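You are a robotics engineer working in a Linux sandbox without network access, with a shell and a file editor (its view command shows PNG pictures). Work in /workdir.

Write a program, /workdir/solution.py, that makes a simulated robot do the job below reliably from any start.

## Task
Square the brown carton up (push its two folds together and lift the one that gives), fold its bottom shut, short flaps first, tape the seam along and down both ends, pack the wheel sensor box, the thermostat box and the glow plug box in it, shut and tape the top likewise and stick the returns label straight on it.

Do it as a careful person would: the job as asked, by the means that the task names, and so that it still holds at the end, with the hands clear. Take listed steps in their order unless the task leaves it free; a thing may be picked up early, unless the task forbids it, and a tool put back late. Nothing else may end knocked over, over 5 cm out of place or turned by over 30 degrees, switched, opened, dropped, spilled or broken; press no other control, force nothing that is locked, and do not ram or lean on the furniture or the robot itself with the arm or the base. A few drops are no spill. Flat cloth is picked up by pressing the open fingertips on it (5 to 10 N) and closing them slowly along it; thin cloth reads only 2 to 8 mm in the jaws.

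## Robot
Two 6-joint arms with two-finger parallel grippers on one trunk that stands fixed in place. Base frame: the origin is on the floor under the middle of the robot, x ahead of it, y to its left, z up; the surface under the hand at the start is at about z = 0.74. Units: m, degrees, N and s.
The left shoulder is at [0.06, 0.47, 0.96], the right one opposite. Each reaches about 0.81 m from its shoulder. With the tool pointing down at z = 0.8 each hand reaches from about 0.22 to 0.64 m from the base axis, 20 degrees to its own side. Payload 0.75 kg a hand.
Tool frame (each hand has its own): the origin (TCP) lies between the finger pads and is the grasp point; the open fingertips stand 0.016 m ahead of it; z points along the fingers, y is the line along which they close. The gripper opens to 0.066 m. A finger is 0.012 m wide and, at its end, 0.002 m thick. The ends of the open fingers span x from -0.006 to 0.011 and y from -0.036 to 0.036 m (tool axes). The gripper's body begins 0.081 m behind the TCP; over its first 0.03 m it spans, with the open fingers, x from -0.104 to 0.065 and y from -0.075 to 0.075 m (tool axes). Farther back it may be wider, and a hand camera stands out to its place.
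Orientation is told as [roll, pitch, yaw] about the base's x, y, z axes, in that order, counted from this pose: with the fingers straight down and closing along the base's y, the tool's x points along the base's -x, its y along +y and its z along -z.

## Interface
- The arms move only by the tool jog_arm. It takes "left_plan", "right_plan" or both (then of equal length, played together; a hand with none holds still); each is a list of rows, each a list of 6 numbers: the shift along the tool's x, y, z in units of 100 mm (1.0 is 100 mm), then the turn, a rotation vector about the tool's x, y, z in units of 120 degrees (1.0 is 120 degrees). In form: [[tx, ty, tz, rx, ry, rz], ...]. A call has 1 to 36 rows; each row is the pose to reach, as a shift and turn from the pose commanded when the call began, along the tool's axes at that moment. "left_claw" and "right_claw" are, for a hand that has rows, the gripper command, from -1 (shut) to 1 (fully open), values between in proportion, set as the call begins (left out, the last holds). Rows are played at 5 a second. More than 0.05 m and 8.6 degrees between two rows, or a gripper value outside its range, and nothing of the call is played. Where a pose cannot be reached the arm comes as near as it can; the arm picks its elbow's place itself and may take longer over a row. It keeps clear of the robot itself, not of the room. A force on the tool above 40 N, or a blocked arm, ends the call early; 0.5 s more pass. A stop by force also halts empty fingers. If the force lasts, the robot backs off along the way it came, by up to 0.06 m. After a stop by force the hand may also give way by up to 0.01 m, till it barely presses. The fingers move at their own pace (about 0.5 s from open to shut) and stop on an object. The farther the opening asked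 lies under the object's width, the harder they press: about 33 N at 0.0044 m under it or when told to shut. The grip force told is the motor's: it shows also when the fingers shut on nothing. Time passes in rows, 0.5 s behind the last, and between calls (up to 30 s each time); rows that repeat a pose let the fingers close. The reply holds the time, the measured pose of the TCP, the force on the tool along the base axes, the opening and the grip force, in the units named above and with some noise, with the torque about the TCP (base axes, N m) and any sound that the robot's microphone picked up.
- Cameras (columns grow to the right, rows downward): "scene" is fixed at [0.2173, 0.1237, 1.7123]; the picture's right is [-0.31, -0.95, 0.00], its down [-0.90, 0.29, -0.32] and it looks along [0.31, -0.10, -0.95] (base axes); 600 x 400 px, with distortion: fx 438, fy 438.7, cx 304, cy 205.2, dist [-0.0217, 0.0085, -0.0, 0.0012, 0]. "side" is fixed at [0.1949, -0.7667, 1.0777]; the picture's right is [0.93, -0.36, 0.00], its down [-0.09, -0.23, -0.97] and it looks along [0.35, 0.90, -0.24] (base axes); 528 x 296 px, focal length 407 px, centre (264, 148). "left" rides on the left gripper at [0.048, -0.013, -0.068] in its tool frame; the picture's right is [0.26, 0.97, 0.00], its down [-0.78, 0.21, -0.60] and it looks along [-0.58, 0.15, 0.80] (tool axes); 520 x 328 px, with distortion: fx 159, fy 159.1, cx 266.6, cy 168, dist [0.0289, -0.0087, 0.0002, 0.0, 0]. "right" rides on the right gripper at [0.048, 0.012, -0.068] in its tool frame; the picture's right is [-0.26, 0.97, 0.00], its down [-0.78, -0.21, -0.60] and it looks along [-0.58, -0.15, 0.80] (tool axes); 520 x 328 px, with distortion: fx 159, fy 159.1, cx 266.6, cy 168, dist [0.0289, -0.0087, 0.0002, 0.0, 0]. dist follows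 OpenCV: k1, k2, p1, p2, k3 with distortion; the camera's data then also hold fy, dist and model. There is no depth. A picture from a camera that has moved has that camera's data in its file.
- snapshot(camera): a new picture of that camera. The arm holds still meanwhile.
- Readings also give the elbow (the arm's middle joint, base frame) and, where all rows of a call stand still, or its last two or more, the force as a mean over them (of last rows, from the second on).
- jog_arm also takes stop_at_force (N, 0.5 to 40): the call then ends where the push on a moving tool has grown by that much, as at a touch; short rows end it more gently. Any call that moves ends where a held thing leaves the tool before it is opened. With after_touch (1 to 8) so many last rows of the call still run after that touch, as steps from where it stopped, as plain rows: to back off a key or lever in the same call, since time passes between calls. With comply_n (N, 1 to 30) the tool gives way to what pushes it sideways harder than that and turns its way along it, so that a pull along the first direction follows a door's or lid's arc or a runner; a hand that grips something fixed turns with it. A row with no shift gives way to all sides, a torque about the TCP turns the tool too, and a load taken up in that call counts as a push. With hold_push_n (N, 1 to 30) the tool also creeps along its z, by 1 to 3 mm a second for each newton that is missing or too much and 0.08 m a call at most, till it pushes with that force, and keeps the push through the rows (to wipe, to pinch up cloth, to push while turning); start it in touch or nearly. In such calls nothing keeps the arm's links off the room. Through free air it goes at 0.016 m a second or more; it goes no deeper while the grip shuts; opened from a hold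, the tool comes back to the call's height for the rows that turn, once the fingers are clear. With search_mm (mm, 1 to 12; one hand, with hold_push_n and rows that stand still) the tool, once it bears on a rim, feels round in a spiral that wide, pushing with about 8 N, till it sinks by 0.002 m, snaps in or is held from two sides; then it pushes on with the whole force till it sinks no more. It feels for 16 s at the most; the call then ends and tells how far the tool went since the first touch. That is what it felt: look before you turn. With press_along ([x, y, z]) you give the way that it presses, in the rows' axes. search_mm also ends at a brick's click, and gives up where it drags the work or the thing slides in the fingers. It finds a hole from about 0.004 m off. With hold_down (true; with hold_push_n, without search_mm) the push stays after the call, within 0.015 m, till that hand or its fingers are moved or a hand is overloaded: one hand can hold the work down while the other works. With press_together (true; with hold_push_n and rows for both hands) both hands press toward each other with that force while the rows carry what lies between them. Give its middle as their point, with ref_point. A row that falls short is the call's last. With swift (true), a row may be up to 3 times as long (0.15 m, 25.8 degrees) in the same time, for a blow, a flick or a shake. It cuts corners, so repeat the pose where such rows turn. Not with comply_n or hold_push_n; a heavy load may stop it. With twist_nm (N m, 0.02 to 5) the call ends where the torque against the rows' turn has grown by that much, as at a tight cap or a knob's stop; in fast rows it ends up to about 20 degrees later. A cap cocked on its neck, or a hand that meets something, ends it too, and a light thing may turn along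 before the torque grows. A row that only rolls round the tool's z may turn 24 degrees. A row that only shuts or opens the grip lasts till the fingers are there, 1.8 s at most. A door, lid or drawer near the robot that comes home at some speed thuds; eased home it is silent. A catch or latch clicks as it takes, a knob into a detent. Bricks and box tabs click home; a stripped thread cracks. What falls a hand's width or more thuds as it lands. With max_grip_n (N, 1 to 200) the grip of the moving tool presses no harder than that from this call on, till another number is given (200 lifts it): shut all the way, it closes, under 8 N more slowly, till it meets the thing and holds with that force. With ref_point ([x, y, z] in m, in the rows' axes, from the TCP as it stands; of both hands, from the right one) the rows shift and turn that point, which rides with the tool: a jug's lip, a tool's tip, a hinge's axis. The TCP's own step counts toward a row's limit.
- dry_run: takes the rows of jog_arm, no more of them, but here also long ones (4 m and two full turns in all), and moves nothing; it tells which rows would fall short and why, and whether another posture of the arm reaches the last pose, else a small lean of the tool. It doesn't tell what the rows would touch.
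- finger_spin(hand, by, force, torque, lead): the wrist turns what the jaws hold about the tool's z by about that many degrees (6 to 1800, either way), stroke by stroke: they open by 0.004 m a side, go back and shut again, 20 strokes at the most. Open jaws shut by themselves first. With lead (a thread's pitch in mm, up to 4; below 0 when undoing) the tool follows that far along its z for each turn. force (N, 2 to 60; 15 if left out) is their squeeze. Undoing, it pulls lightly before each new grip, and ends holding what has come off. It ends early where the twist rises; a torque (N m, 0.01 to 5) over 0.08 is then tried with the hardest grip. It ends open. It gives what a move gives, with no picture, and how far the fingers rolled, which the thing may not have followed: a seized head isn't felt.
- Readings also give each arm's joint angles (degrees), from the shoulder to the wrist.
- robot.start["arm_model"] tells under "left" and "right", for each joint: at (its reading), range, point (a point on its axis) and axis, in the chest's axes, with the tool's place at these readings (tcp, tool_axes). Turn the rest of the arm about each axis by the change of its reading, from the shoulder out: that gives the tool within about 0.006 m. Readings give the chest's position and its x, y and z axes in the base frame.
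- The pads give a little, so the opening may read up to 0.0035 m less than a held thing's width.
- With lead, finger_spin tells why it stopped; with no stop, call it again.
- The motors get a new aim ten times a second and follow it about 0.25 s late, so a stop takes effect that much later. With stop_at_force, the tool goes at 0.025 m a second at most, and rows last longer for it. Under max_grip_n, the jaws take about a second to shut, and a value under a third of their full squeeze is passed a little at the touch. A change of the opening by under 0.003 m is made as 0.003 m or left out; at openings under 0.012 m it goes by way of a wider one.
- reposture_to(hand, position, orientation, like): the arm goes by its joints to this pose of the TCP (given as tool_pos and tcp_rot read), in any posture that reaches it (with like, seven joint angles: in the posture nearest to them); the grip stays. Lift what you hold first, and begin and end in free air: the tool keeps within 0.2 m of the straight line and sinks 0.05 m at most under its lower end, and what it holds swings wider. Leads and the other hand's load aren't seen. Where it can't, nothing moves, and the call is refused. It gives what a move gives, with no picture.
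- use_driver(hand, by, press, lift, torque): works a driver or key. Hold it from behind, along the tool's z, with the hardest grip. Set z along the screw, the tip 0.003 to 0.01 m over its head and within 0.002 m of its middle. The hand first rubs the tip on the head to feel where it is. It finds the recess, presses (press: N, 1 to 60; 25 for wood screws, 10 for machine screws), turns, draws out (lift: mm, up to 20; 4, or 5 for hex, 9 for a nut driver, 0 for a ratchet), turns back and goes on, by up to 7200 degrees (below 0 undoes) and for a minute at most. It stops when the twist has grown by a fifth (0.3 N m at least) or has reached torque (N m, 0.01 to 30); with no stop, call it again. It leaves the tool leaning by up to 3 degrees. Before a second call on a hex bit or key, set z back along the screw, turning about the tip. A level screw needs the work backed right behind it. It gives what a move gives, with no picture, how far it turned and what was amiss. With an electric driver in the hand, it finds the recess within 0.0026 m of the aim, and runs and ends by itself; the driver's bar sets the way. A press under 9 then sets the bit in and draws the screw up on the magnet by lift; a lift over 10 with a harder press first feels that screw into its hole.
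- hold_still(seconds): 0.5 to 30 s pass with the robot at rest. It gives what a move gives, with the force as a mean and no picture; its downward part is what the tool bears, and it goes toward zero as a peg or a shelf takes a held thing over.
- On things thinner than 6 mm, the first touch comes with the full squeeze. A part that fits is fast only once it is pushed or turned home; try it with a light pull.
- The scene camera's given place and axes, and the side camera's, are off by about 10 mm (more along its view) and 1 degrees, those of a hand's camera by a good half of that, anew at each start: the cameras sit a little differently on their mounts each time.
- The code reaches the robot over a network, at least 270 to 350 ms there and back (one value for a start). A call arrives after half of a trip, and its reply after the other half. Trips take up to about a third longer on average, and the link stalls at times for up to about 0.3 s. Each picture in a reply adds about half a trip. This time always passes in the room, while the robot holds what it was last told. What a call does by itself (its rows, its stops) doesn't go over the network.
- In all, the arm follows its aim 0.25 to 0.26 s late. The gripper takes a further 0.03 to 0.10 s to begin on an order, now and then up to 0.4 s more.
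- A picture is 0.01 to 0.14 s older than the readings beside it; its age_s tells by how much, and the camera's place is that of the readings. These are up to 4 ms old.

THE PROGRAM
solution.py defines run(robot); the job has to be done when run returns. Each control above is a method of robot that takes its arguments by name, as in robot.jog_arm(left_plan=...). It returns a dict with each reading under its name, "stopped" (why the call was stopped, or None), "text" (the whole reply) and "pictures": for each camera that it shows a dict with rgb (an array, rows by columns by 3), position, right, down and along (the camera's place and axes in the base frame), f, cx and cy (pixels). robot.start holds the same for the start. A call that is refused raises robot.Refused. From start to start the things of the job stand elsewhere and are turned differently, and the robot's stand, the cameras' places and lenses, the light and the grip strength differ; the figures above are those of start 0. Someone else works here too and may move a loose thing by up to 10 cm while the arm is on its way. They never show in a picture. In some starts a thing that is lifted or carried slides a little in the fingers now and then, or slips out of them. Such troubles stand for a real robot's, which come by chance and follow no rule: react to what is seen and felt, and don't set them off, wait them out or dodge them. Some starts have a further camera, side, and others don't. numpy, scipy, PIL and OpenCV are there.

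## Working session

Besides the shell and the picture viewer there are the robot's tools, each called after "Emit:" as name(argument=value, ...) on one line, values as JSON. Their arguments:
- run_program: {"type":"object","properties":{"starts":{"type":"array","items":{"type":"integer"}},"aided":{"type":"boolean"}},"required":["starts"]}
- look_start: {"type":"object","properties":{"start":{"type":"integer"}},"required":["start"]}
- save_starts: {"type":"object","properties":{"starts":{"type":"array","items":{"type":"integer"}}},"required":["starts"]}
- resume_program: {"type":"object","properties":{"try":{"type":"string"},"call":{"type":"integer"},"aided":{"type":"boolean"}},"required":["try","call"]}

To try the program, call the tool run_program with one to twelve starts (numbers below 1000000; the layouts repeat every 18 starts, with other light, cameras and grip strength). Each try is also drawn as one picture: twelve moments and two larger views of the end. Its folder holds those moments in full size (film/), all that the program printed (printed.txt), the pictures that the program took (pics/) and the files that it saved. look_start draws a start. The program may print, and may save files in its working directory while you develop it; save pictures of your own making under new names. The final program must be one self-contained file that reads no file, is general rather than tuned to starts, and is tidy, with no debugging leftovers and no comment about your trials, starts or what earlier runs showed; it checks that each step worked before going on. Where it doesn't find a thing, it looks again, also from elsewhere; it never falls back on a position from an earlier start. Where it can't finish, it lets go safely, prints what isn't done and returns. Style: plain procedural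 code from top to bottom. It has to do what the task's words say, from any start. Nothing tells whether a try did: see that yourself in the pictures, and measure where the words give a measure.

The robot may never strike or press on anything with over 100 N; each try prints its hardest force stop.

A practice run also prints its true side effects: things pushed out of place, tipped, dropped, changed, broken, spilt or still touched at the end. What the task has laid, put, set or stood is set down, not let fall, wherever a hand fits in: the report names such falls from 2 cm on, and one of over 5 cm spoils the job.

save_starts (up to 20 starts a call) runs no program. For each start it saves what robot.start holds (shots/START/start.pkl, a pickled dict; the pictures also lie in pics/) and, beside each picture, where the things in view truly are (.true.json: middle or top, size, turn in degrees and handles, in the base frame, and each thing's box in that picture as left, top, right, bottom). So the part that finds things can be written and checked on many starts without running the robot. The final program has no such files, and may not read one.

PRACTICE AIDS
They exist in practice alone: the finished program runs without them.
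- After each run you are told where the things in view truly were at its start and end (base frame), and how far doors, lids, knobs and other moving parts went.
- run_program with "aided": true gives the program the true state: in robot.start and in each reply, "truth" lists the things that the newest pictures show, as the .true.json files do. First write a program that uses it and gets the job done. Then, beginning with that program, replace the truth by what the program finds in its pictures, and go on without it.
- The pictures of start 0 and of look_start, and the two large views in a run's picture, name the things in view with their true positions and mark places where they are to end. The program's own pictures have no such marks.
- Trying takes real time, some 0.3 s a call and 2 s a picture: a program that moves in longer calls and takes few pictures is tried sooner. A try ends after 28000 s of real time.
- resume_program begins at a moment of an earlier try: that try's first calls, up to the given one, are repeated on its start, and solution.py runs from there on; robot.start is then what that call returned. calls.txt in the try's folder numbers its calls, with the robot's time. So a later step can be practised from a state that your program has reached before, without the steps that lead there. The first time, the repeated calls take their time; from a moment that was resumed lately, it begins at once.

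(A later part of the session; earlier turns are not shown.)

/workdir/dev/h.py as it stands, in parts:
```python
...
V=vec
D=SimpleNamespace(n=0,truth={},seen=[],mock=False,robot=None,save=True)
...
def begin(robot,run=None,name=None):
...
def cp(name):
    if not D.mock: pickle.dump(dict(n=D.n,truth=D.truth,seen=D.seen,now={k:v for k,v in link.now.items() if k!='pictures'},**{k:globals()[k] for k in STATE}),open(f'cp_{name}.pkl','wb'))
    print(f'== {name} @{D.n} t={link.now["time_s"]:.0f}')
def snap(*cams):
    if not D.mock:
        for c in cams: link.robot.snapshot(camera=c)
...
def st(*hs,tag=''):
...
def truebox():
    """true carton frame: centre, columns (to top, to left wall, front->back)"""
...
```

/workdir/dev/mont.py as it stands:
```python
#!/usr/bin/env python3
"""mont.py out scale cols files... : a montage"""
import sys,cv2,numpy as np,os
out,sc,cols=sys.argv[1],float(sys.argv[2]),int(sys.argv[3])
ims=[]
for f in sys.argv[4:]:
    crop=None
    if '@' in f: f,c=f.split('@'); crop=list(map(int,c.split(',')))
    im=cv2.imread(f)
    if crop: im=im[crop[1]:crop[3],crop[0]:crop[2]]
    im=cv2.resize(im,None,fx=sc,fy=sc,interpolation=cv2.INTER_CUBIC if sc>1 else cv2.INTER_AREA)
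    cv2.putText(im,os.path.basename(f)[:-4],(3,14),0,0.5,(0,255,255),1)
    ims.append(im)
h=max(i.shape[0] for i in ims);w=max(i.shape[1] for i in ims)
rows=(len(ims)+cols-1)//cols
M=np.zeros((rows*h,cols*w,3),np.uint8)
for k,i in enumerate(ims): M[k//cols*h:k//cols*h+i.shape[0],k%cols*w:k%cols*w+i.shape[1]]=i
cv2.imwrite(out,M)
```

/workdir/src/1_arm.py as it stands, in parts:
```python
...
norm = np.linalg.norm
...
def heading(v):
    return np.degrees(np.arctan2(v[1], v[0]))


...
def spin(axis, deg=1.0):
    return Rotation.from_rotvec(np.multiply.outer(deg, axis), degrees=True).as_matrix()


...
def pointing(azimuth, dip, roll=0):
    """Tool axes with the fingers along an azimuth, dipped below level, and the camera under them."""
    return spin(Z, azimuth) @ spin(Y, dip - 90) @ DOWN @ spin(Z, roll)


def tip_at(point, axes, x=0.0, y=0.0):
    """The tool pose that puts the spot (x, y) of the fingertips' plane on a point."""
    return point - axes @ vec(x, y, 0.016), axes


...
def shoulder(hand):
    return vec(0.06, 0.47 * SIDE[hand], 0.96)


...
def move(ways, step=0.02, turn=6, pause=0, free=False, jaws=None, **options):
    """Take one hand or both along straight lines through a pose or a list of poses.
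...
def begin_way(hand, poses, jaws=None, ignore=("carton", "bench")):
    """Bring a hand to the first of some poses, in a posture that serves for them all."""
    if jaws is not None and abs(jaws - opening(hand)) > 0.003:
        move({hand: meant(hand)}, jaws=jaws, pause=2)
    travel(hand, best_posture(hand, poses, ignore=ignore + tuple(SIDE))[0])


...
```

```bash
cd /workdir && cat src/1_arm.py
```

```text
"""Square up, tape, pack, shut and label a returns carton with two arms."""
from itertools import product
from types import SimpleNamespace

import cv2
import numpy as np
from scipy.ndimage import map_coordinates
from scipy.optimize import least_squares
from scipy.spatial.transform import Rotation

# ---------------------------------------------------------------- geometry
# Lengths are in m and angles in degrees. A pose is a pair (position, rotation matrix).

X, Y, Z = np.eye(3)
SIDE = {"left": 1, "right": -1}
DOWN = np.diag([-1.0, 1.0, -1.0])
BENCH = 0.74
norm = np.linalg.norm


class Trouble(Exception):
    """A step did not go as planned."""


def vec(*parts):
    return np.array(parts, float)


def unit(v):
    return v / norm(v)


def sin(deg):
    return np.sin(np.radians(deg))


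def cos(deg):
    return np.cos(np.radians(deg))


def heading(v):
    return np.degrees(np.arctan2(v[1], v[0]))


def wrap(deg, period=360):
    return (deg + period / 2) % period - period / 2


def spin(axis, deg=1.0):
    return Rotation.from_rotvec(np.multiply.outer(deg, axis), degrees=True).as_matrix()


def turn_between(a, b):
    """The rotation vector, in the axes of a, that turns a into b."""
    return Rotation.from_matrix(a.T @ b).as_rotvec(degrees=True)


def blend(a, b, share):
    return a[0] + (b[0] - a[0]) * share, a[1] @ spin(turn_between(a[1], b[1]), share)


def pointing(azimuth, dip, roll=0):
    """Tool axes with the fingers along an azimuth, dipped below level, and the camera under them."""
    return spin(Z, azimuth) @ spin(Y, dip - 90) @ DOWN @ spin(Z, roll)


def tip_at(point, axes, x=0.0, y=0.0):
    """The tool pose that puts the spot (x, y) of the fingertips' plane on a point."""
    return point - axes @ vec(x, y, 0.016), axes


# ---------------------------------------------------------------- the arms

LINKS = np.array([[0, 0, 0], [0.05955, 0, 0.3], [0, 0, 0.3], [0, 0, 0], [0, 0, 0], [0, 0, 0.1997]])
LOW = vec(-175, -104, 2, -175, -105, -175)
HIGH = vec(175, 70, 160, 175, 126, 175)
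# Balls (x, y, z, radius) in tool axes that cover the hand's body and one shut finger.
BODY = np.array([[-0.08, 0, -0.112, 0.033], [-0.045, 0, -0.12, 0.028], [0.048, 0, -0.08, 0.026],
                 [0, 0.033, -0.108, 0.03], [0, -0.033, -0.108, 0.03], [0, 0, -0.148, 0.042],
                 [0, 0, -0.197, 0.036]])
FINGER = np.array([[0, 0.002, 0.01, 0.005], [0.003, 0.005, -0.01, 0.009],
                   [0.008, 0.01, -0.035, 0.015], [0.008, 0.019, -0.066, 0.025]])

arm = {hand: SimpleNamespace(
    q=None,                  # the joint readings that the last move was meant to give
    aim=None,                # the commanded pose
    lag=np.zeros(6),         # on which side of its friction each joint rests, -1 to 1
    fix=np.zeros(12),        # offsets of the joints, and shift (mm) and turn of the camera
    weight=0.0,              # of what is held, N
    held=np.zeros((0, 4)),   # balls that cover what is held, the first at its middle
) for hand in SIDE}
link = SimpleNamespace(robot=None, now={})
# What the arms keep clear of: (middle, axes, half sizes) by name.
obstacles = {"bench": (vec(0.7, 0, BENCH - 0.1), np.eye(3), vec(0.53, 1, 0.1)),
             "trunk": (vec(0, 0, 0.5), np.eye(3), vec(0.178, 0.7, 0.338))}


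def call(control, **arguments):
    reply = getattr(link.robot, control)(**arguments)
    link.now.update(reply)
    return reply


def shoulder(hand):
    return vec(0.06, 0.47 * SIDE[hand], 0.96)


def chain(hand, q):
    """The joints' points and the TCP, the joints' axes, and the tool's axes, for one or many postures."""
    roll = -SIDE[hand] * Z
    points, axes, frame = [shoulder(hand) + 0 * q[..., :3]], [], np.eye(3)
    for i, axis in enumerate((roll, Y, Y, roll, Y, roll)):
        frame = frame @ spin(axis, q[..., i])
        axes.append(frame @ axis)
        points.append(points[-1] + frame @ LINKS[i])
    return points, axes, frame


def tool(hand, q):
    points, _, frame = chain(hand, q)
    return points[-1], frame


def postures(hand, pose):
    """The two postures that give a tool pose, or none."""
    wrist = pose[0] - pose[1] @ LINKS[5] - shoulder(hand)
    span, upper, fore = norm(wrist), norm(LINKS[1]), norm(LINKS[2])
    if span >= upper + fore:
        return []
    crook = np.degrees(np.arctan2(LINKS[1, 0], LINKS[1, 2]))
    elbow = np.degrees(np.arccos((span**2 - upper**2 - fore**2) / (2 * upper * fore))) + crook
    lean = np.degrees(np.arccos(wrist[2] / span)
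                      - np.arccos((span**2 + upper**2 - fore**2) / (2 * upper * span))) - crook
    m = (spin(Z, heading(wrist)) @ spin(Y, lean + elbow)).T @ pose[1]
    a, b, c = heading(m[:, 2]), np.degrees(np.arccos(min(m[2, 2], 1))), heading(m[2] * [-1, 1, 0])
    s = -SIDE[hand]
    return [vec(s * heading(wrist), lean, elbow, s * wrap(a + k), b * cos(k), s * wrap(c + k)) for k in (0, 180)]


def posture_near(hand, pose, q):
    found = [q + wrap(other - q) for other in postures(hand, pose)]
    if not found:
        raise Trouble(f"a pose is out of the {hand} hand's reach")
    return min(found, key=lambda other: abs(other - q).sum())


def read_pose(hand):
    angles = link.now[hand + "_tcp_rot"]
    return vec(*link.now[hand + "_tool_pos"]), Rotation.from_euler("xyz", angles, degrees=True).as_matrix() @ DOWN


def read_joints(hand):
    """The joint readings, refined by the finer reading of the tool's pose."""
    coarse = np.delete(link.now[hand + "_joint angles"], 2)
    return posture_near(hand, read_pose(hand), coarse) if postures(hand, read_pose(hand)) else coarse


def opening(hand):
    return link.now[hand + "_opening"]


def actual(hand):
    """Where the tool is."""
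    return tool(hand, read_joints(hand) + arm[hand].fix[:6])


def meant_joints(hand):
    return arm[hand].q + arm[hand].fix[:6]


def meant(hand, shift=0):
    """Where the tool was last sent, or a pose shifted from there."""
    position, axes = tool(hand, meant_joints(hand))
    return position + shift, axes


def aim_for(hand, q, lag):
    """The pose to command so that the soft joints, with their sag and friction, come to read q."""
    points, axes, frame = chain(hand, q)
    weights = [(1, 7.8, (points[1] + points[2]) / 2), (2, 7.8, (points[2] + points[3]) / 2),
               (4, 9.8, points[4] + frame[:, 2] * 0.08)]
    weights += [(5, arm[hand].weight, points[6] + frame @ ball[:3]) for ball in arm[hand].held[:1]]
    torque = vec(*[sum(weight * np.cross(axes[j], middle - points[j])[2]
                       for last, weight, middle in weights if j <= last) for j in range(6)])
    sag = torque * vec(0, 0.18, 0.08, 0.5, 0.35, 0.5)
    friction = vec(0.19, 0.54, 0.14, 0.2, 0.25, 0.2) + abs(torque) * vec(0, 0.075, 0.075, 0.1, 0.15, 0)
    return tool(hand, q + sag + lag * friction)


def settle(hand):
    """Take the readings of a hand that hangs free as the start of its next move."""
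    arm[hand].q = read_joints(hand)
    arm[hand].aim = aim_for(hand, arm[hand].q, arm[hand].lag)


def follow(paths, **options):
    """Play lists of postures, one for each hand, as rows."""
    rows = {hand: [(arm[hand].q, arm[hand].lag, arm[hand].aim)] for hand in paths}
    for step in zip(*paths.values()):
        ends, parts = {}, 1
        for hand, q in zip(paths, step):
            q = q - arm[hand].fix[:6]
            before, lag, aim = rows[hand][-1]
            lag = np.clip(lag + (q - before) / 0.08, -1, 1)
            end = aim_for(hand, q, lag)
            ends[hand] = q, lag, aim, end
            parts = max(parts, 1 + int(max(norm(end[0] - aim[0]) / 0.049, norm(turn_between(aim[1], end[1])) / 8.5)))
        for hand, (q, lag, aim, end) in ends.items():
            rows[hand] += [(q, lag, blend(aim, end, (k + 1) / parts)) for k in range(parts)]
    for first in range(1, max(map(len, rows.values())), 36):
        for hand in paths:
            origin, frame = arm[hand].aim
            batch = rows[hand][first:first + 36]
            options[hand + "_plan"] = [np.r_[(position - origin) @ frame * 10, turn_between(frame, axes) / 120].tolist()
                                       for _, _, (position, axes) in batch]
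        reply = call("jog_arm", **options)
        if reply["stopped"] or "out of reach" in reply["text"]:
            for hand in paths:
                settle(hand)
            raise Trouble(reply["stopped"] or "a move fell short")
        for hand in paths:
            arm[hand].q, arm[hand].lag, arm[hand].aim = rows[hand][first:first + 36][-1]


def claw(width):
    return float(np.clip(width / 0.033 - 1, -1, 1))


def move(ways, step=0.02, turn=6, pause=0, free=False, jaws=None, **options):
    """Take one hand or both along straight lines through a pose or a list of poses.

    With free, the hands are known to end in free air. jaws is the opening to set.
    """
    paths = {hand: [meant_joints(hand)] for hand in ways}
    for stage in zip(*[way if isinstance(way, list) else [way] for way in ways.values()]):
        legs = {hand: (tool(hand, paths[hand][-1]), pose) for hand, pose in zip(ways, stage)}
        count = 1 + int(max(max(norm(b[0] - a[0]) / step, norm(turn_between(a[1], b[1])) / turn)
                            for a, b in legs.values()))
        for (hand, (a, b)), k in product(legs.items(), range(count)):
            paths[hand].append(posture_near(hand, blend(a, b, (k + 1) / count), paths[hand][-1]))
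    if jaws is not None:
        options.update({hand + "_claw": claw(jaws) for hand in ways})
    follow({hand: path[1:] + path[-1:] * pause for hand, path in paths.items()}, **options)
    if free:
        for hand in ways:
            settle(hand)


def balls(hand, q, jaws=None):
    """Middles and radii of balls that cover the forearm, the hand and its load, for many postures."""
    finger = FINGER + vec(0, (opening(hand) if jaws is None else jaws) / 2, 0, 0)
    local = np.vstack([BODY, finger, finger * [1, -1, 1, 1], arm[hand].held])
    points, _, frames = chain(hand, q)
    forearm = np.stack([points[3] + (points[2] - points[3]) * k / 6 for k in range(1, 7)], axis=1)
    middles = points[6][:, None] + np.einsum("nij,kj->nki", frames, local[:, :3])
    return np.concatenate([middles, forearm], axis=1), np.r_[local[:, 3], [0.032] * 6]


def gaps(hand, q, jaws=None, ignore=()):
    """For many postures, the gap to each obstacle and to the other arm."""
    middles, radii = balls(hand, q, jaws)
    found = []
    for name, (middle, axes, half) in obstacles.items():
        if name not in ignore:
            beyond = abs((middles - middle) @ axes) - half
            found.append(norm(np.maximum(beyond, 0), axis=2) + np.minimum(beyond.max(axis=2), 0))
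    found.append(norm((middles - shoulder(hand))[..., :2], axis=2) - 0.1)
    for other in SIDE:
        if other != hand and other not in ignore:
            theirs, sizes = balls(other, meant_joints(other)[None])
            found.append((norm(middles[:, :, None] - theirs, axis=3) - sizes).min(axis=2) - 0.012)
    return (np.array(found) - radii).min(axis=2).T


def best_posture(hand, poses, jaws=None, ignore=()):
    """The posture from which a hand best gets through some poses, and the room it has (below 0: none)."""
    best = (None, -np.inf)
    dense = [blend(a, b, k / 4) for a, b in zip(poses, poses[1:]) for k in range(1, 5)]
    if not all(postures(hand, pose) for pose in dense):
        return best
    for start in postures(hand, poses[0]):
        path = [start]
        for pose in dense:
            path.append(posture_near(hand, pose, path[-1]))
        path = np.array(path)
        travel_left = min((path - LOW).min() - 6, (HIGH - path).min() - 6, path[:, 2].min() - 20,
                          (path[:, 4] * np.sign(start[4])).min() - 10)
        room = min(travel_left / 1000, gaps(hand, path, jaws, ignore).min())
        if room > best[1]:
            best = start, room
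    return best


def between_postures(a, b, step):
    return np.linspace(a, b, 2 + int(norm((b - a) * vec(1.5, 1.5, 1.2, 0.8, 1, 0.8)) / step))[1:]


def route(hand, start, end):
    """Postures through which an arm gets from start to end clear of everything."""
    least = np.minimum(0.02, gaps(hand, np.array([start, end])).min(axis=0) - 0.002)

    def clear(a, b):
        return (gaps(hand, between_postures(a, b, 2.5)) > least).all()

    if clear(start, end):
        return [end]
    dice = np.random.default_rng(0)
    for spread in (0.5, 1, 2):
        vias = start + dice.uniform(-0.3, 1.3, (100, 1)).clip(0, 1) * (end - start)
        vias += spread * dice.normal([0, -15, -5, 0, 0, 0], [15, 15, 15, 15, 15, 15], (100, 6))
        vias = vias.clip(LOW + 8, HIGH - 8)
        vias = [via for via in vias if abs(via[4]) > 12 and via[2] > 25 and via[4] * start[4] > 0 or via[4] * end[4] > 0
                and abs(via[4]) > 12 and via[2] > 25]
        pairs = product([via for via in vias if clear(start, via)], [via for via in vias if clear(via, end)])
        for a, b in sorted(pairs, key=lambda pair: norm(np.diff([start, *pair, end], axis=0), axis=1).sum())[:200]:
            if clear(a, b):
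                return [a, end] if a is b else [a, b, end]
    raise Trouble(f"the {hand} arm finds no clear way")


def reposture(hand, q):
    q = q - arm[hand].fix[:6]
    arm[hand].lag = np.sign(q - arm[hand].q)
    position, axes = aim_for(hand, q, arm[hand].lag)
    reply = call("reposture_to", hand=hand, position=position.tolist(), like=np.insert(q, 2, 0).tolist(),
                 orientation=Rotation.from_matrix(axes @ DOWN).as_euler("xyz", degrees=True).tolist())
    settle(hand)
    if reply["stopped"]:
        raise Trouble(reply["stopped"])


def travel(hand, end, step=9):
    """Bring an arm through free air to a posture."""
    if end is None:
        raise Trouble(f"a pose is out of the {hand} hand's reach")
    for via in route(hand, meant_joints(hand), end):
        if via[4] * arm[hand].q[4] < 0:
            reposture(hand, via)
        else:
            follow({hand: between_postures(meant_joints(hand), via, step)})
    settle(hand)


def begin_way(hand, poses, jaws=None, ignore=("carton", "bench")):
    """Bring a hand to the first of some poses, in a posture that serves for them all."""
    if jaws is not None and abs(jaws - opening(hand)) > 0.003:
        move({hand: meant(hand)}, jaws=jaws, pause=2)
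    travel(hand, best_posture(hand, poses, ignore=ignore + tuple(SIDE))[0])


def rest(hand):
    """Park a hand beside its shoulder, out of the scene camera's view of the bench."""
    begin_way(hand, [(vec(0.2, 0.68 * SIDE[hand], 1.0), pointing(56 * SIDE[hand], 85))])
```

```bash
cd /workdir && cat dev/h.py dev/e1.py dev/mock.py solution.py
```

```text
"""dev harness: executes src/*.py in this namespace, adds truth helpers"""
import glob,pickle,os,sys,copy,traceback
for _f in sorted(glob.glob('/workdir/src/*.py')): exec(compile(open(_f).read(),_f,'exec'))
np.set_printoptions(precision=4,suppress=True,linewidth=200)
V=vec
D=SimpleNamespace(n=0,truth={},seen=[],mock=False,robot=None,save=True)
STATE=['arm','obstacles']+[k for k in('world','views') if k in globals()]
def note(r):
    for t in r.get('truth',[]): D.truth[t['name']]=t
    if 'truth' in r: D.seen=[t['name'] for t in r['truth']]
class Proxy:
    def __getattr__(s,name):
        if name in('start','Refused'): return getattr(D.robot,name)
        def f(**k):
            r=getattr(D.robot,name)(**k);D.n+=1;note(r)
            if name=='snapshot':
                if not D.mock and D.save:
                    c=k['camera'];p=r['pictures'][c];cv2.imwrite(f's{D.n:03d}_{c}.png',p['rgb'][:,:,::-1])
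                    pickle.dump(dict(pic={k:v for k,v in p.items() if k!='rgb'},truth=r.get('truth'),now={k:v for k,v in link.now.items() if k not in('pictures','truth')},**{k:globals()[k] for k in STATE if k!='views'}),open(f's{D.n:03d}_{c}.pkl','wb'))
            else:
                extra=[l[:160] for l in r['text'].split('\n') if not l.startswith(('time_s','left_','right_','chest','left joints','right joints','stops so far'))]
                if extra: print(f'[{D.n}]',extra)
            return r
        return f
def begin(robot,run=None,name=None):
    D.robot=robot;D.mock=robot.mock is True;link.robot=Proxy()
    if run:
        st=pickle.load(open(f'/workdir/runs/{run}/cp_{name}.pkl','rb'));D.n=st['n'];link.now.update(st['now']);D.truth=st['truth'];D.seen=st['seen']
        for k in STATE:
            if k in st:
                g=globals()[k]
                if isinstance(g,list): g[:]=st[k]
                else: (g if isinstance(g,dict) else vars(g)).update(st[k] if isinstance(g,dict) else vars(st[k]))
        if D.mock: robot.at(arm,link.now)
    else:
        link.now.update(robot.start);note(robot.start)
        for h in SIDE: settle(h)
def cp(name):
    if not D.mock: pickle.dump(dict(n=D.n,truth=D.truth,seen=D.seen,now={k:v for k,v in link.now.items() if k!='pictures'},**{k:globals()[k] for k in STATE}),open(f'cp_{name}.pkl','wb'))
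    print(f'== {name} @{D.n} t={link.now["time_s"]:.0f}')
def snap(*cams):
    if not D.mock:
        for c in cams: link.robot.snapshot(camera=c)
def wait(s): call('hold_still',seconds=s)
FIX0={'left':V(.37,1.28,-1.36,-1.95,1.68,3.71,-6.55,.06,6.69,.11,.11,-.06),'right':V(.12,.75,-1.03,-1.25,1.79,-2.59,-.27,4.41,-5.96,.31,-.06,-.09)}
def fmt(v,k=1000): return '('+','.join(f'{x*k:.0f}' for x in v)+')'
def st(*hs,tag=''):
    if D.mock: return
    o=f'[{D.n}]{tag}'
    for h in hs: o+=f" {h[0]}:e={fmt(actual(h)[0]-meant(h)[0])} F={fmt(link.now[h+'_contact_force'],1)} o={opening(h)*1000:.1f}"
    T=D.truth
    if 'brown carton' in T:
        t=T['brown carton']
        def a(n): return f"{T[n]['now']+.01:.0f}" if n in D.seen else '?'
        w=[T[n]['now'] if 'back' not in n else 180-T[n]['now'] for n in D.seen if n.endswith('wall')]
        o+=f" C={fmt(t['centre'])}{'' if 'brown carton' in D.seen else '?'} y{t['yaw']:.0f} t{t['tilt']} w={round(w[0]) if w else '?'} "+' '.join(e[0]+':'+'/'.join(a(f'brown carton {s} {e} flap') for s in('left','right','front','back')) for e in('bottom','top'))
    print(o)
def truebox():
    """true carton frame: centre, columns (to top, to left wall, front->back)"""
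    T=D.truth
    w=[n for n in D.seen if n.endswith(' wall')][0];u=-unit(V(*T[w]['axis']))
    n=[n for n in D.seen if 'flap' in n and('front' in n or 'back' in n)][0]
    d=unit(V(*T[n]['axis']))*(1 if ('front' in n)==('bottom' in n) else -1)
    a=T[w]['now'] if 'back' not in w else 180-T[w]['now']
    e=unit(np.cross(u,d));d=np.cross(e,u);return V(*T['brown carton']['centre'])+e*(.0018+.085*sin(a))-d*.085*cos(a),np.c_[u,d,e]
from h import *
def scene0():
    for k in SIDE: arm[k].fix=FIX0[k]
    obstacles['feeder']=(V(.42,-.33,.778),np.eye(3),V(.072,.06,.038))
    obstacles['gun']=(V(.626,-.404,.769),spin(Z,-98),V(.154,.063,.029))
    obstacles['leaflet']=(V(.85,-.04,.872),spin(Y,-54),V(.165,.21,.005))
    obstacles['boxes']=(V(.5,.32,.76),np.eye(3),V(.18,.1,.02))
    obstacles['carton']=(V(.48,-.02,.747),np.eye(3),V(.136,.205,.007))
def square0():
    RL=pointing(-25,39,-90);u=-np.sign(RL[2,1])*.002
    w=[tip_at(V(.48,y,z),pointing(0,90),0,.002) for y,z in((-.228,.84),(-.232,.744),(-.2,.744),(-.21,.744),(-.21,.85))]
    begin_way('right',w,0);move({'right':w},step=.01)
    snap('scene');o=V(.001,.024,0)
    L=lambda x,z:tip_at(V(x,.03,z)+o,RL,0,u)
    begin_way('left',[L(.33,.78),L(.33,.74)],0)
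    move({'left':L(.33,.75)},step=.01,free=True)
    move({'left':L(.33,.733)},step=.005)
    p,R=actual('left');zl=(p+R@V(0,u,.016))[2]
    move({'left':L(.327,zl+.009)},free=True)
    move({'left':L(.334,zl+.0065)},free=True)
    move({'left':[L(.348,zl+.0065),L(.354,zl),L(.351,zl-.012)]},step=.003);st('left')
    H=V(.411,-.034,.7437)
    def arc(a,into):
        t=np.interp(a,(0,20,60,90,130),(3,15,50,55,55))
        d=spin(X,-a)@V(np.interp(a,(60,90),(0,.035)),-.167,-.004)+spin(X,-max(a,90-t))@V(0,np.interp(a,(2,15),(.003,.015)),into)
        return tip_at(H+d,pointing(90,90-t),-.006)
    def way(a,b): return [arc(t,np.interp(t,(2,30),(.01,.003))) for t in np.linspace(a,b,int(abs(a-b)/4)+2)]
    p,R=arc(2,-.006);begin_way('right',[(p+Z*.06,R)]+way(2,133)[::4]);move({'right':(p,R)},step=.01,free=True)
    move({'right':way(2,133)},step=.015);st('right');wait(20)
    move({'right':way(133,70)},free=True);st()
    move({'left':[meant('left',V(0,0,.025)),meant('left',V(-.04,0,.06))]},free=True)
    snap('scene')
"""kinematic stand-in for the robot: finds refused rows, reach and joint-limit trouble"""
import sys,runpy; sys.path.insert(0,'/workdir/dev')
import h
from h import *
class Mock:
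    mock=True
    class Refused(Exception): pass
    def __init__(s):
        s.cmd={k:(V(.35,.3*SIDE[k],1),pointing(0,90)) for k in SIDE};s.q={k:postures(k,s.cmd[k])[0] for k in SIDE};s.o={k:.066 for k in SIDE};s.t=0;s.start=s.reply();s.said=set()
        for k in SIDE: s.cmd[k]=aim_for(k,s.q[k],np.zeros(6))
    def at(s,arm,now):
        s.cmd={k:arm[k].aim for k in SIDE};s.q={k:arm[k].q for k in SIDE};s.o={k:now[k+'_opening'] for k in SIDE}
    def reply(s):
        r=dict(time_s=s.t,stopped=None,text='time_s')
        for k in SIDE:
            p,R=tool(k,s.q[k]);r.update({k+'_tool_pos':p,k+'_tcp_rot':Rotation.from_matrix(R@DOWN).as_euler('xyz',degrees=True),k+'_contact_force':V(0,0,0),k+'_moment':V(0,0,0),k+'_opening':s.o[k],k+'_joint angles':np.insert(s.q[k],2,0)})
        return r
    def say(s,*a):
        line=[f.lineno for f in traceback.extract_stack() if f.filename.endswith('solution.py')]
        if (D.n,a[:2]) not in s.said: s.said.add((D.n,a[:2]));print('MOCK',line,*a)
    def follow(s,k,c):
        q=posture_near(k,c,s.q[k])
        if (q<LOW).any() or (q>HIGH).any(): s.say('joint limit',k,q.round())
        if np.abs(q-s.q[k]).max()>35: s.say('jump',k,s.q[k].round(),q.round())
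        lo,hi=[2*q-posture_near(k,aim_for(k,q,np.ones(6)*e),q) for e in(1,-1)]
        s.q[k]=np.clip(s.q[k],lo,hi)
    def check(s,ks):
        keep={k:arm[k].q for k in SIDE}
        for k in SIDE: arm[k].q=s.q[k]
        for k in ks:
            for n,g in zip(list(obstacles)+['base','other arm'],gaps(k,meant_joints(k)[None],s.o[k])[0]):
                if g<{'carton':-1,'bench':-.016}.get(n,0): s.say(n,k,round(g,3))
        for k in SIDE: arm[k].q=keep[k]
    def jog_arm(s,**a):
        ks=[k for k in SIDE if k+'_plan' in a];c0=dict(s.cmd)
        for i in range(len(a[ks[0]+'_plan'])):
            for k in ks:
                if k+'_claw' in a: s.o[k]=(a[k+'_claw']+1)*.033
                p0,R0=c0[k];r=a[k+'_plan'][i]
                c=(p0+R0@V(*r[:3])/10,R0@spin(V(*r[3:])*120))
                if norm(c[0]-s.cmd[k][0])>.05 or norm(turn_between(c[1],s.cmd[k][1]))>8.6: raise s.Refused('long row')
                s.cmd[k]=c;s.follow(k,c)
            s.t+=.2;s.check(ks)
        s.t+=.85
        return s.reply()
    def reposture_to(s,hand,position,orientation,like):
        s.cmd[hand]=(V(*position),Rotation.from_euler('xyz',orientation,degrees=True).as_matrix()@DOWN);s.q[hand]=np.delete(like,2);s.follow(hand,s.cmd[hand]);s.t+=3;return s.reply()
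    def hold_still(s,seconds): s.t+=seconds;return s.reply()
runpy.run_path(sys.argv[1] if len(sys.argv)>1 else '/workdir/solution.py')['run'](Mock())
import sys; sys.path.insert(0,'/workdir/dev')
from e1 import *
def sq(c,A,turn,gap,tilt):
    return {k:tip_at(c+A[:,1]*s*(.1237+gap),A@spin(Y,turn)@pointing(-90*s,tilt),np.clip(-tilt*.002,-.006,.006)) for k,s in SIDE.items()}
def two(ps): return {k:[p[k] for p in ps] for k in SIDE}
def run(robot):
    begin(robot);scene0();square0();cp('square')
    c,A=(V(.492,.089,.828),np.eye(3)) if D.mock else truebox()
    obstacles['carton']=(c,A,V(.137,.125,.09))
    c2=V(.45,-.01,.92);A2=np.eye(3)
    W=[sq(c,A,0,.03,35),sq(c,A,0,-.009,35),sq(c+Z*.03,A,0,-.009,30),sq(c2,A2,0,-.009,0)]+[sq(c2,A2,t,-.009,0) for t in(30,60,90)]
    for k in SIDE: begin_way(k,two(W)[k],.066)
    move(two(W[:2]),step=.005);st(*SIDE);snap('side')
    move(two(W[2:4]),step=.015);st(*SIDE)
    move(two(W[4:]));st(*SIDE);snap('side')
    c2=V(.45,-.01,.876)
    move(two([sq(c2,A2,90,-.009,0)]),step=.008);st(*SIDE)
    move(two([sq(c2,A2,90,.03,0)]),step=.005,free=True);snap('side','scene');st()
    cp('up')
    c,A=(c2,spin(Y,90)) if D.mock else truebox()
    obstacles['carton']=(c,A,V(.137,.125,.09))
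    def fl(a,off=0):
        o={}
        for k,s in SIDE.items():
            d=A[:,1]*s;R=pointing(heading(-d),np.interp(a,(0,135),(50,60)));f=Z*cos(a)-d*sin(a);n=d*cos(a)+Z*sin(a)
            o[k]=tip_at(c+Z*.0465+d*.119+f*.06+n*(.005+off),R)
        return o
    for k in SIDE: begin_way(k,two([fl(0,.025),fl(60),fl(135)])[k],0)
    last=0
    for a in(30,60,90,105,120,135):
        move(two([fl(t) for t in np.arange(last,a+1,5)]));st('left',tag=a)
        last=max(0,a-70)
        move(two([fl(t) for t in np.arange(a,last-1,-10)]));st()
    snap('side')
```

```bash
cd /workdir && python - <<'E'
import re
s=open('src/1_arm.py').read()
s=s.replace("""    found.append(norm((middles - shoulder(hand))[..., :2], axis=2) - 0.1)
""","""    found.append(norm(middles - shoulder(hand) + Z * 0.04, axis=2) - 0.11)
""")
s=s.replace("""        vias = [via for via in vias if abs(via[4]) > 12 and via[2] > 25 and via[4] * start[4] > 0 or via[4] * end[4] > 0
                and abs(via[4]) > 12 and via[2] > 25]
""","""        vias = [via for via in vias if via[2] > 25 and max(via[4] * np.sign([start[4], end[4]])) > 12]
""")
open('src/1_arm.py','w').write(s)
E
time python dev/mock.py 2>&1 | tail -40
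```

```text
MOCK [7] feeder right -0.005
MOCK [7] trunk left -0.001
MOCK [7] trunk left -0.005
MOCK [7] trunk left -0.001
MOCK [7] bench left -0.018
MOCK [7] feeder right -0.008
MOCK [7] feeder right -0.005
MOCK [7] trunk left -0.001
== square @17 t=71
MOCK [12] trunk left -0.001
MOCK [18] feeder right -0.001
== up @28 t=103
MOCK [28] feeder right -0.003
real	0m2.148s
user	0m2.268s
sys	0m0.069s
```

View /workdir/start0/pics/000_scene.png

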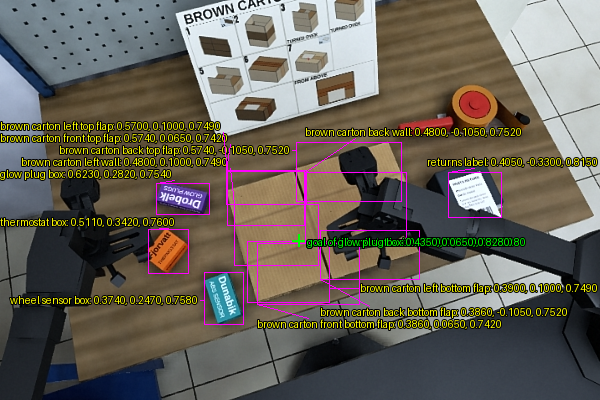

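Emit:
run_program(starts=[0], aided=true)

```text
start 0: the program ran to its end; ended at 164 s after 51 calls; force stops 0; side effects: none; picture: runs/025_start0/film.png
truly, at the start (base frame, m): brown carton middle [0.48, 0.065, 0.742], turned -90.0 degrees; wheel sensor box middle [0.374, 0.247, 0.758], turned -176.0 degrees; brown carton inside top [0.435, 0.065, 0.828], turned -90.0 degrees; thermostat box middle [0.511, 0.342, 0.76], turned -53.0 degrees; glow plug box middle [0.623, 0.282, 0.754], turned 59.0 degrees; returns label middle [0.405, -0.33, 0.815], turned -90.0 degrees; brown carton back bottom flap middle [0.386, -0.105, 0.752], turned to 0.0 degrees (shut 90.0, open 0.0); brown carton right bottom flap middle [0.39, -0.14, 0.745], turned to -0.0 degrees (shut 90.0, open 0.0); brown carton front bottom flap middle [0.386, 0.065, 0.742], turned to 0.0 degrees (shut 90.0, open 0.0); brown carton back wall middle [0.48, -0.105, 0.752], turned to 178.0 degrees (shut 90.0, open 0.0); brown carton left bottom flap middle [0.39, 0.1, 0.749], turned to 0.0 degrees (shut 90.0, open 0.0); brown carton left wall middle [0.48, 0.1, 0.749], turned to 2.0 degrees (shut 90.0, open 0.0); brown carton back top flap middle [0.574, -0.105, 0.752], turned to 0.0 degrees (shut 90.0, open 0.0); brown carton right top flap middle [0.57, -0.14, 0.745], turned to -0.0 degrees (shut 90.0, open 0.0); brown carton front top flap middle [0.574, 0.065, 0.742], turned to 0.0 degrees (shut 90.0, open 0.0); brown carton left top flap middle [0.57, 0.1, 0.749], turned to 0.0 degrees (shut 90.0, open 0.0)
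truly, at the end (base frame, m): brown carton middle [0.404, 0.128, 0.742], turned -73.0 degrees; wheel sensor box middle [0.369, 0.274, 0.758], turned -167.0 degrees; brown carton inside top [0.361, 0.115, 0.828], turned -73.0 degrees; thermostat box middle [0.511, 0.342, 0.76], turned -53.0 degrees; glow plug box middle [0.623, 0.289, 0.754], turned 59.0 degrees; returns label middle [0.405, -0.33, 0.815], turned -90.0 degrees; brown carton back wall middle [0.45, -0.02, 0.815], turned to 156.0 degrees (shut 90.0, open 0.0); brown carton left wall middle [0.391, 0.169, 0.78], turned to 24.0 degrees (shut 90.0, open 0.0); brown carton back bottom flap middle [0.36, -0.048, 0.815], turned to 0.1 degrees (shut 90.0, open 0.0); brown carton back top flap middle [0.54, 0.008, 0.815], turned to -0.7 degrees (shut 90.0, open 0.0); brown carton right wall middle [0.463, -0.061, 0.777], turned to 24.0 degrees (shut 90.0, open 0.0); brown carton left bottom flap middle [0.305, 0.142, 0.779], turned to 0.9 degrees (shut 90.0, open 0.0); brown carton left top flap middle [0.477, 0.196, 0.78], turned to 0.2 degrees (shut 90.0, open 0.0); brown carton right bottom flap middle [0.377, -0.088, 0.777], turned to 0.5 degrees (shut 90.0, open 0.0); brown carton right top flap middle [0.549, -0.035, 0.776], turned to -0.1 degrees (shut 90.0, open 0.0); brown carton front bottom flap middle [0.314, 0.1, 0.742], turned to 0.0 degrees (shut 90.0, open 0.0)
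truly, parts that move: brown carton back bottom flap turns from 90 (shut) to 0 (open) degrees: 0 at the start, -0.4 to 0.1 on the way, 0.1 at the end; brown carton right bottom flap turns from 90 (shut) to 0 (open) degrees: -0 at the start, -0 to 1.5 on the way, 0.5 at the end; brown carton front bottom flap turns from 90 (shut) to 0 (open) degrees: 0 at the start, -0.4 to 0 on the way, 0 at the end; brown carton back wall turns from 90 (shut) to 0 (open) degrees: 178 at the start, 46.6 to 178 on the way, 156 at the end; brown carton left bottom flap turns from 90 (shut) to 0 (open) degrees: 0 at the start, 0 to 2.7 on the way, 0.9 at the end; brown carton left wall turns from 90 (shut) to 0 (open) degrees: 2 at the start, 2 to 133.4 on the way, 24 at the end; brown carton back top flap turns from 90 (shut) to 0 (open) degrees: 0 at the start, -1.5 to 0 on the way, -0.7 at the end; brown carton right top flap turns from 90 (shut) to 0 (open) degrees: -0 at the start, -0.1 to -0 on the way, -0.1 at the end
[12] l:e=(5,-4,14) F=(-4,8,17) o=0.0 C=(491,84,742) y-91 t0 w=2 b:0/0/0/0 t:?/0/0/0
[15] r:e=(2,-0,6) F=(-8,-8,3) o=0.0 C=(492,89,743) y-89 t0 w=133 b:3/2/-0/-0 t:4/0/1/-1
[17] C=(492,89,742) y-89 t0 w=90 b:1/2/0/-0 t:?/0/1/-1
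== square @19 t=74
[26] l:e=(2,9,-2) F=(-6,9,3) o=65.8 r:e=(5,-8,-5) F=(-8,-12,3) o=66.1 C=(491,91,742) y-89 t0 w=89 b:1/2/?/-0 t:1/0/1/-1
[28] l:e=(-0,1,1) F=(2,-1,3) o=65.8 r:e=(2,-1,-3) F=(7,3,-6) o=66.1 C=(458,32,765) y-88 t11 w=65 b:1/1/0/-0 t:1/0/?/-1
[29] l:e=(0,0,4) F=(1,-1,4) o=65.3 r:e=(0,-2,-2) F=(6,2,-5) o=65.8 C=(418,85,783) y-71 t20 w=35 b:1/1/?/-0 t:1/0/1/-1
[31] l:e=(-1,-1,4) F=(-4,1,6) o=65.3 r:e=(-1,-1,-2) F=(-7,-2,3) o=65.8 C=(403,124,781) y-71 t19 w=16 b:?/1/0/-0 t:0/0/1/-1
[34] C=(404,123,742) y-73 t0 w=36 b:1/1/?/0 t:0/?/1/-1
== up @34 t=111
[39]30 l:e=(1,-0,-0) F=(-6,4,1) o=0.0 C=(404,123,742) y-73 t0 w=36 b:1/1/?/0 t:0/-0/1/-1
[40] C=(404,123,742) y-73 t0 w=36 b:1/1/?/0 t:0/-0/1/-1
[41]60 l:e=(2,0,1) F=(-4,4,-0) o=0.0 C=(404,123,742) y-73 t0 w=36 b:1/1/?/0 t:0/-0/1/-1
[42] C=(404,123,742) y-73 t0 w=36 b:1/1/0/0 t:0/-0/?/-1
[43]90 l:e=(0,0,0) F=(-5,5,1) o=0.0 C=(404,124,742) y-73 t0 w=34 b:1/1/?/0 t:0/-0/1/-1
[44] C=(404,125,742) y-73 t0 w=33 b:1/1/0/0 t:0/-0/?/-1
[45]105 l:e=(1,-1,1) F=(-3,2,2) o=0.0 C=(404,127,742) y-73 t0 w=28 b:1/1/?/0 t:0/-0/1/-1
[46] C=(404,128,742) y-73 t0 w=27 b:1/1/0/0 t:0/-0/?/-1
[47]120 l:e=(1,-0,1) F=(0,-1,3) o=0.0 C=(404,128,742) y-73 t0 w=22 b:1/1/0/0 t:0/-0/?/-1
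[48] C=(404,128,742) y-73 t0 w=25 b:1/1/0/0 t:0/-0/?/-1
[49]135 l:e=(1,0,-0) F=(1,-1,2) o=0.0 C=(404,128,742) y-73 t0 w=18 b:1/1/0/0 t:0/-0/?/-1
[50] C=(404,128,742) y-73 t0 w=24 b:1/1/0/0 t:0/-0/?/-1
```

```bash
cd /workdir && ls runs/025_start0 && python dev/mont.py v/a.png 1.3 2 runs/025_start0/s*_side.png
```

```text
calls.txt
cp_square.pkl
cp_up.pkl
film
film.png
pics
printed.txt
s004_scene.pkl
s004_scene.png
s019_scene.pkl
s019_scene.png
s027_side.pkl
s027_side.png
s030_side.pkl
s030_side.png
s033_side.pkl
s033_side.png
s034_scene.pkl
s034_scene.png
s051_side.pkl
s051_side.png
solution.py
```

View /workdir/v/a.png

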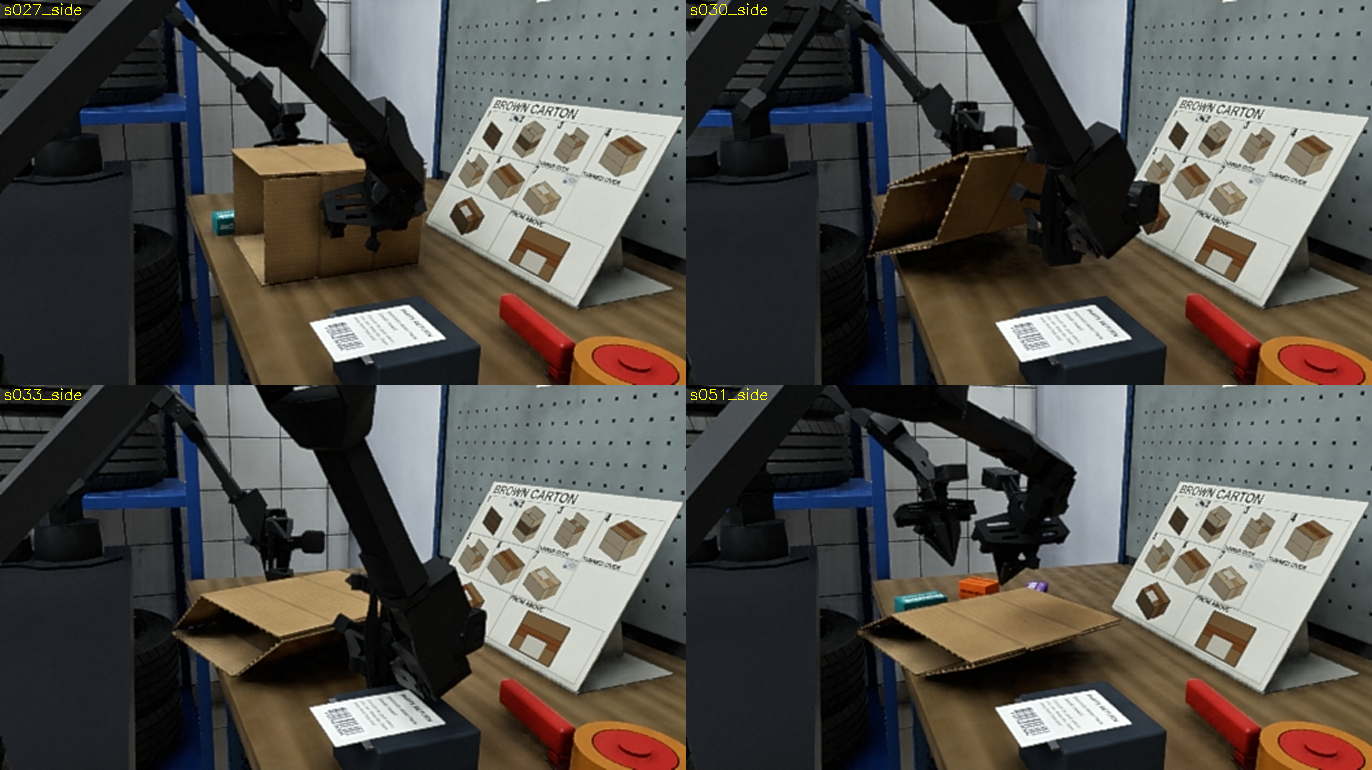

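```bash
cd /workdir
cat > solution.py <<'E'
import sys; sys.path.insert(0,'/workdir/dev')
from e1 import *
def pin(c,A,deep=.012,dip=15):
    return {k:(c+A@V(-.1315+deep,s*.119,0),A@pointing(0,dip)) for k,s in SIDE.items()}
def two(ps): return {k:[p[k] for p in ps] for k in SIDE}
def run(robot):
    begin(robot,'025_start0','square')
    c,A=truebox();print(c,A)
    for n in D.seen:
        if 'carton' in n: print(n,(V(*D.truth[n].get('centre',[0,0,0]))-c)@A,D.truth[n].get('size'))
    obstacles['carton']=(c,A,V(.137,.125,.09))
    def at(t,up=.01): return V(np.interp(t,(0,90),(c[0],.405)),np.interp(t,(0,60),(c[1],0)),.74+.0875*cos(t)+.1355*sin(t)+up),spin(Y,t)
    W=[pin(c,A,-.03),pin(c,A)]+[pin(*at(t)) for t in range(0,91,15)]
    for k in SIDE: begin_way(k,two(W)[k],.04)
    move(two(W[:2]),step=.01);st(*SIDE)
    move(two(W[1:2]),jaws=0,pause=6,max_grip_n=15);st(*SIDE)
    snap('side')
    move(two(W[2:]),step=.015);st(*SIDE);snap('side')
    move(two([pin(*at(90,-.001))]),step=.005);st(*SIDE)
    move(two([pin(*at(90,-.001))]),jaws=.03,pause=3);st(*SIDE)
    move(two([pin(*at(90,0),-.03,-20)]),step=.01,free=True);snap('side','scene');st()
    cp('up')
    c,A=at(90,0) if D.mock else truebox()
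    obstacles['carton']=(c,A,V(.137,.125,.09))
    def fl(a,off=0):
        o={}
        for k,s in SIDE.items():
            d=A[:,1]*s;R=pointing(heading(-d),np.interp(a,(0,135),(45,60)));f=Z*cos(a)-d*sin(a);n=d*cos(a)+Z*sin(a)
            o[k]=tip_at(c+Z*.0465+d*.119+f*.06+n*(.005+off),R)
        return o
    for k in SIDE: begin_way(k,two([fl(0,.025),fl(60),fl(135)])[k],0)
    last=0
    for a in(30,60,90,105,120,135):
        move(two([fl(t) for t in np.arange(last,a+1,5)]));st('left',tag=a)
        last=max(0,a-70)
        move(two([fl(t) for t in np.arange(a,last-1,-10)]));st()
    snap('side')
E
time python dev/mock.py 2>&1 | tail -40
```

```text
[0.491  0.0886 0.8288] [[ 1.   -0.01  0.  ]
 [ 0.01  1.    0.  ]
 [-0.    0.    1.  ]]
brown carton [-0.      0.0004 -0.0868] [0.24, 0.101, 0.004]
brown carton inside [-0.4919 -0.0836 -0.8288] [0.228, 0.158]
brown carton right bottom flap [-0.0892 -0.1207  0.0002] None
brown carton front bottom flap [-0.094   0.0004 -0.0868] None
brown carton right wall [ 0.0008 -0.1216  0.0002] None
brown carton back bottom flap [-0.094  -0.0006  0.0872] None
brown carton left bottom flap [-0.0898  0.1203  0.0002] None
brown carton right top flap [ 0.0908 -0.1215 -0.0008] None
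brown carton back wall [-0.     -0.0006  0.0862] None
brown carton left wall [0.0002 0.1214 0.0002] None
brown carton back top flap [ 0.094  -0.0005  0.0872] None
MOCK [14] trunk left -0.0
MOCK [14] trunk left -0.002
MOCK [14] trunk left -0.001
MOCK [14] trunk left -0.01
MOCK [14] trunk right -0.011
MOCK [15] trunk left -0.012
MOCK [15] trunk right -0.011
== up @33 t=40
real	0m2.334s
user	0m2.397s
sys	0m0.096s
```

```bash
cd /workdir && sed -i 's/dip=15/dip=20/; s/s\*\.119/s*.121/; s/d\*\.119/d*.1215/; s/np.interp(t,(0,90),(c\[0\],.405))/np.interp(t,(15,90),(c[0],.405))/' solution.py && python dev/mock.py 2>&1 | grep -v "^brown" | tail
```

```text
[0.491  0.0886 0.8288] [[ 1.   -0.01  0.  ]
 [ 0.01  1.    0.  ]
 [-0.    0.    1.  ]]
MOCK [14] trunk left -0.0
MOCK [14] trunk left -0.002
== up @33 t=40
```

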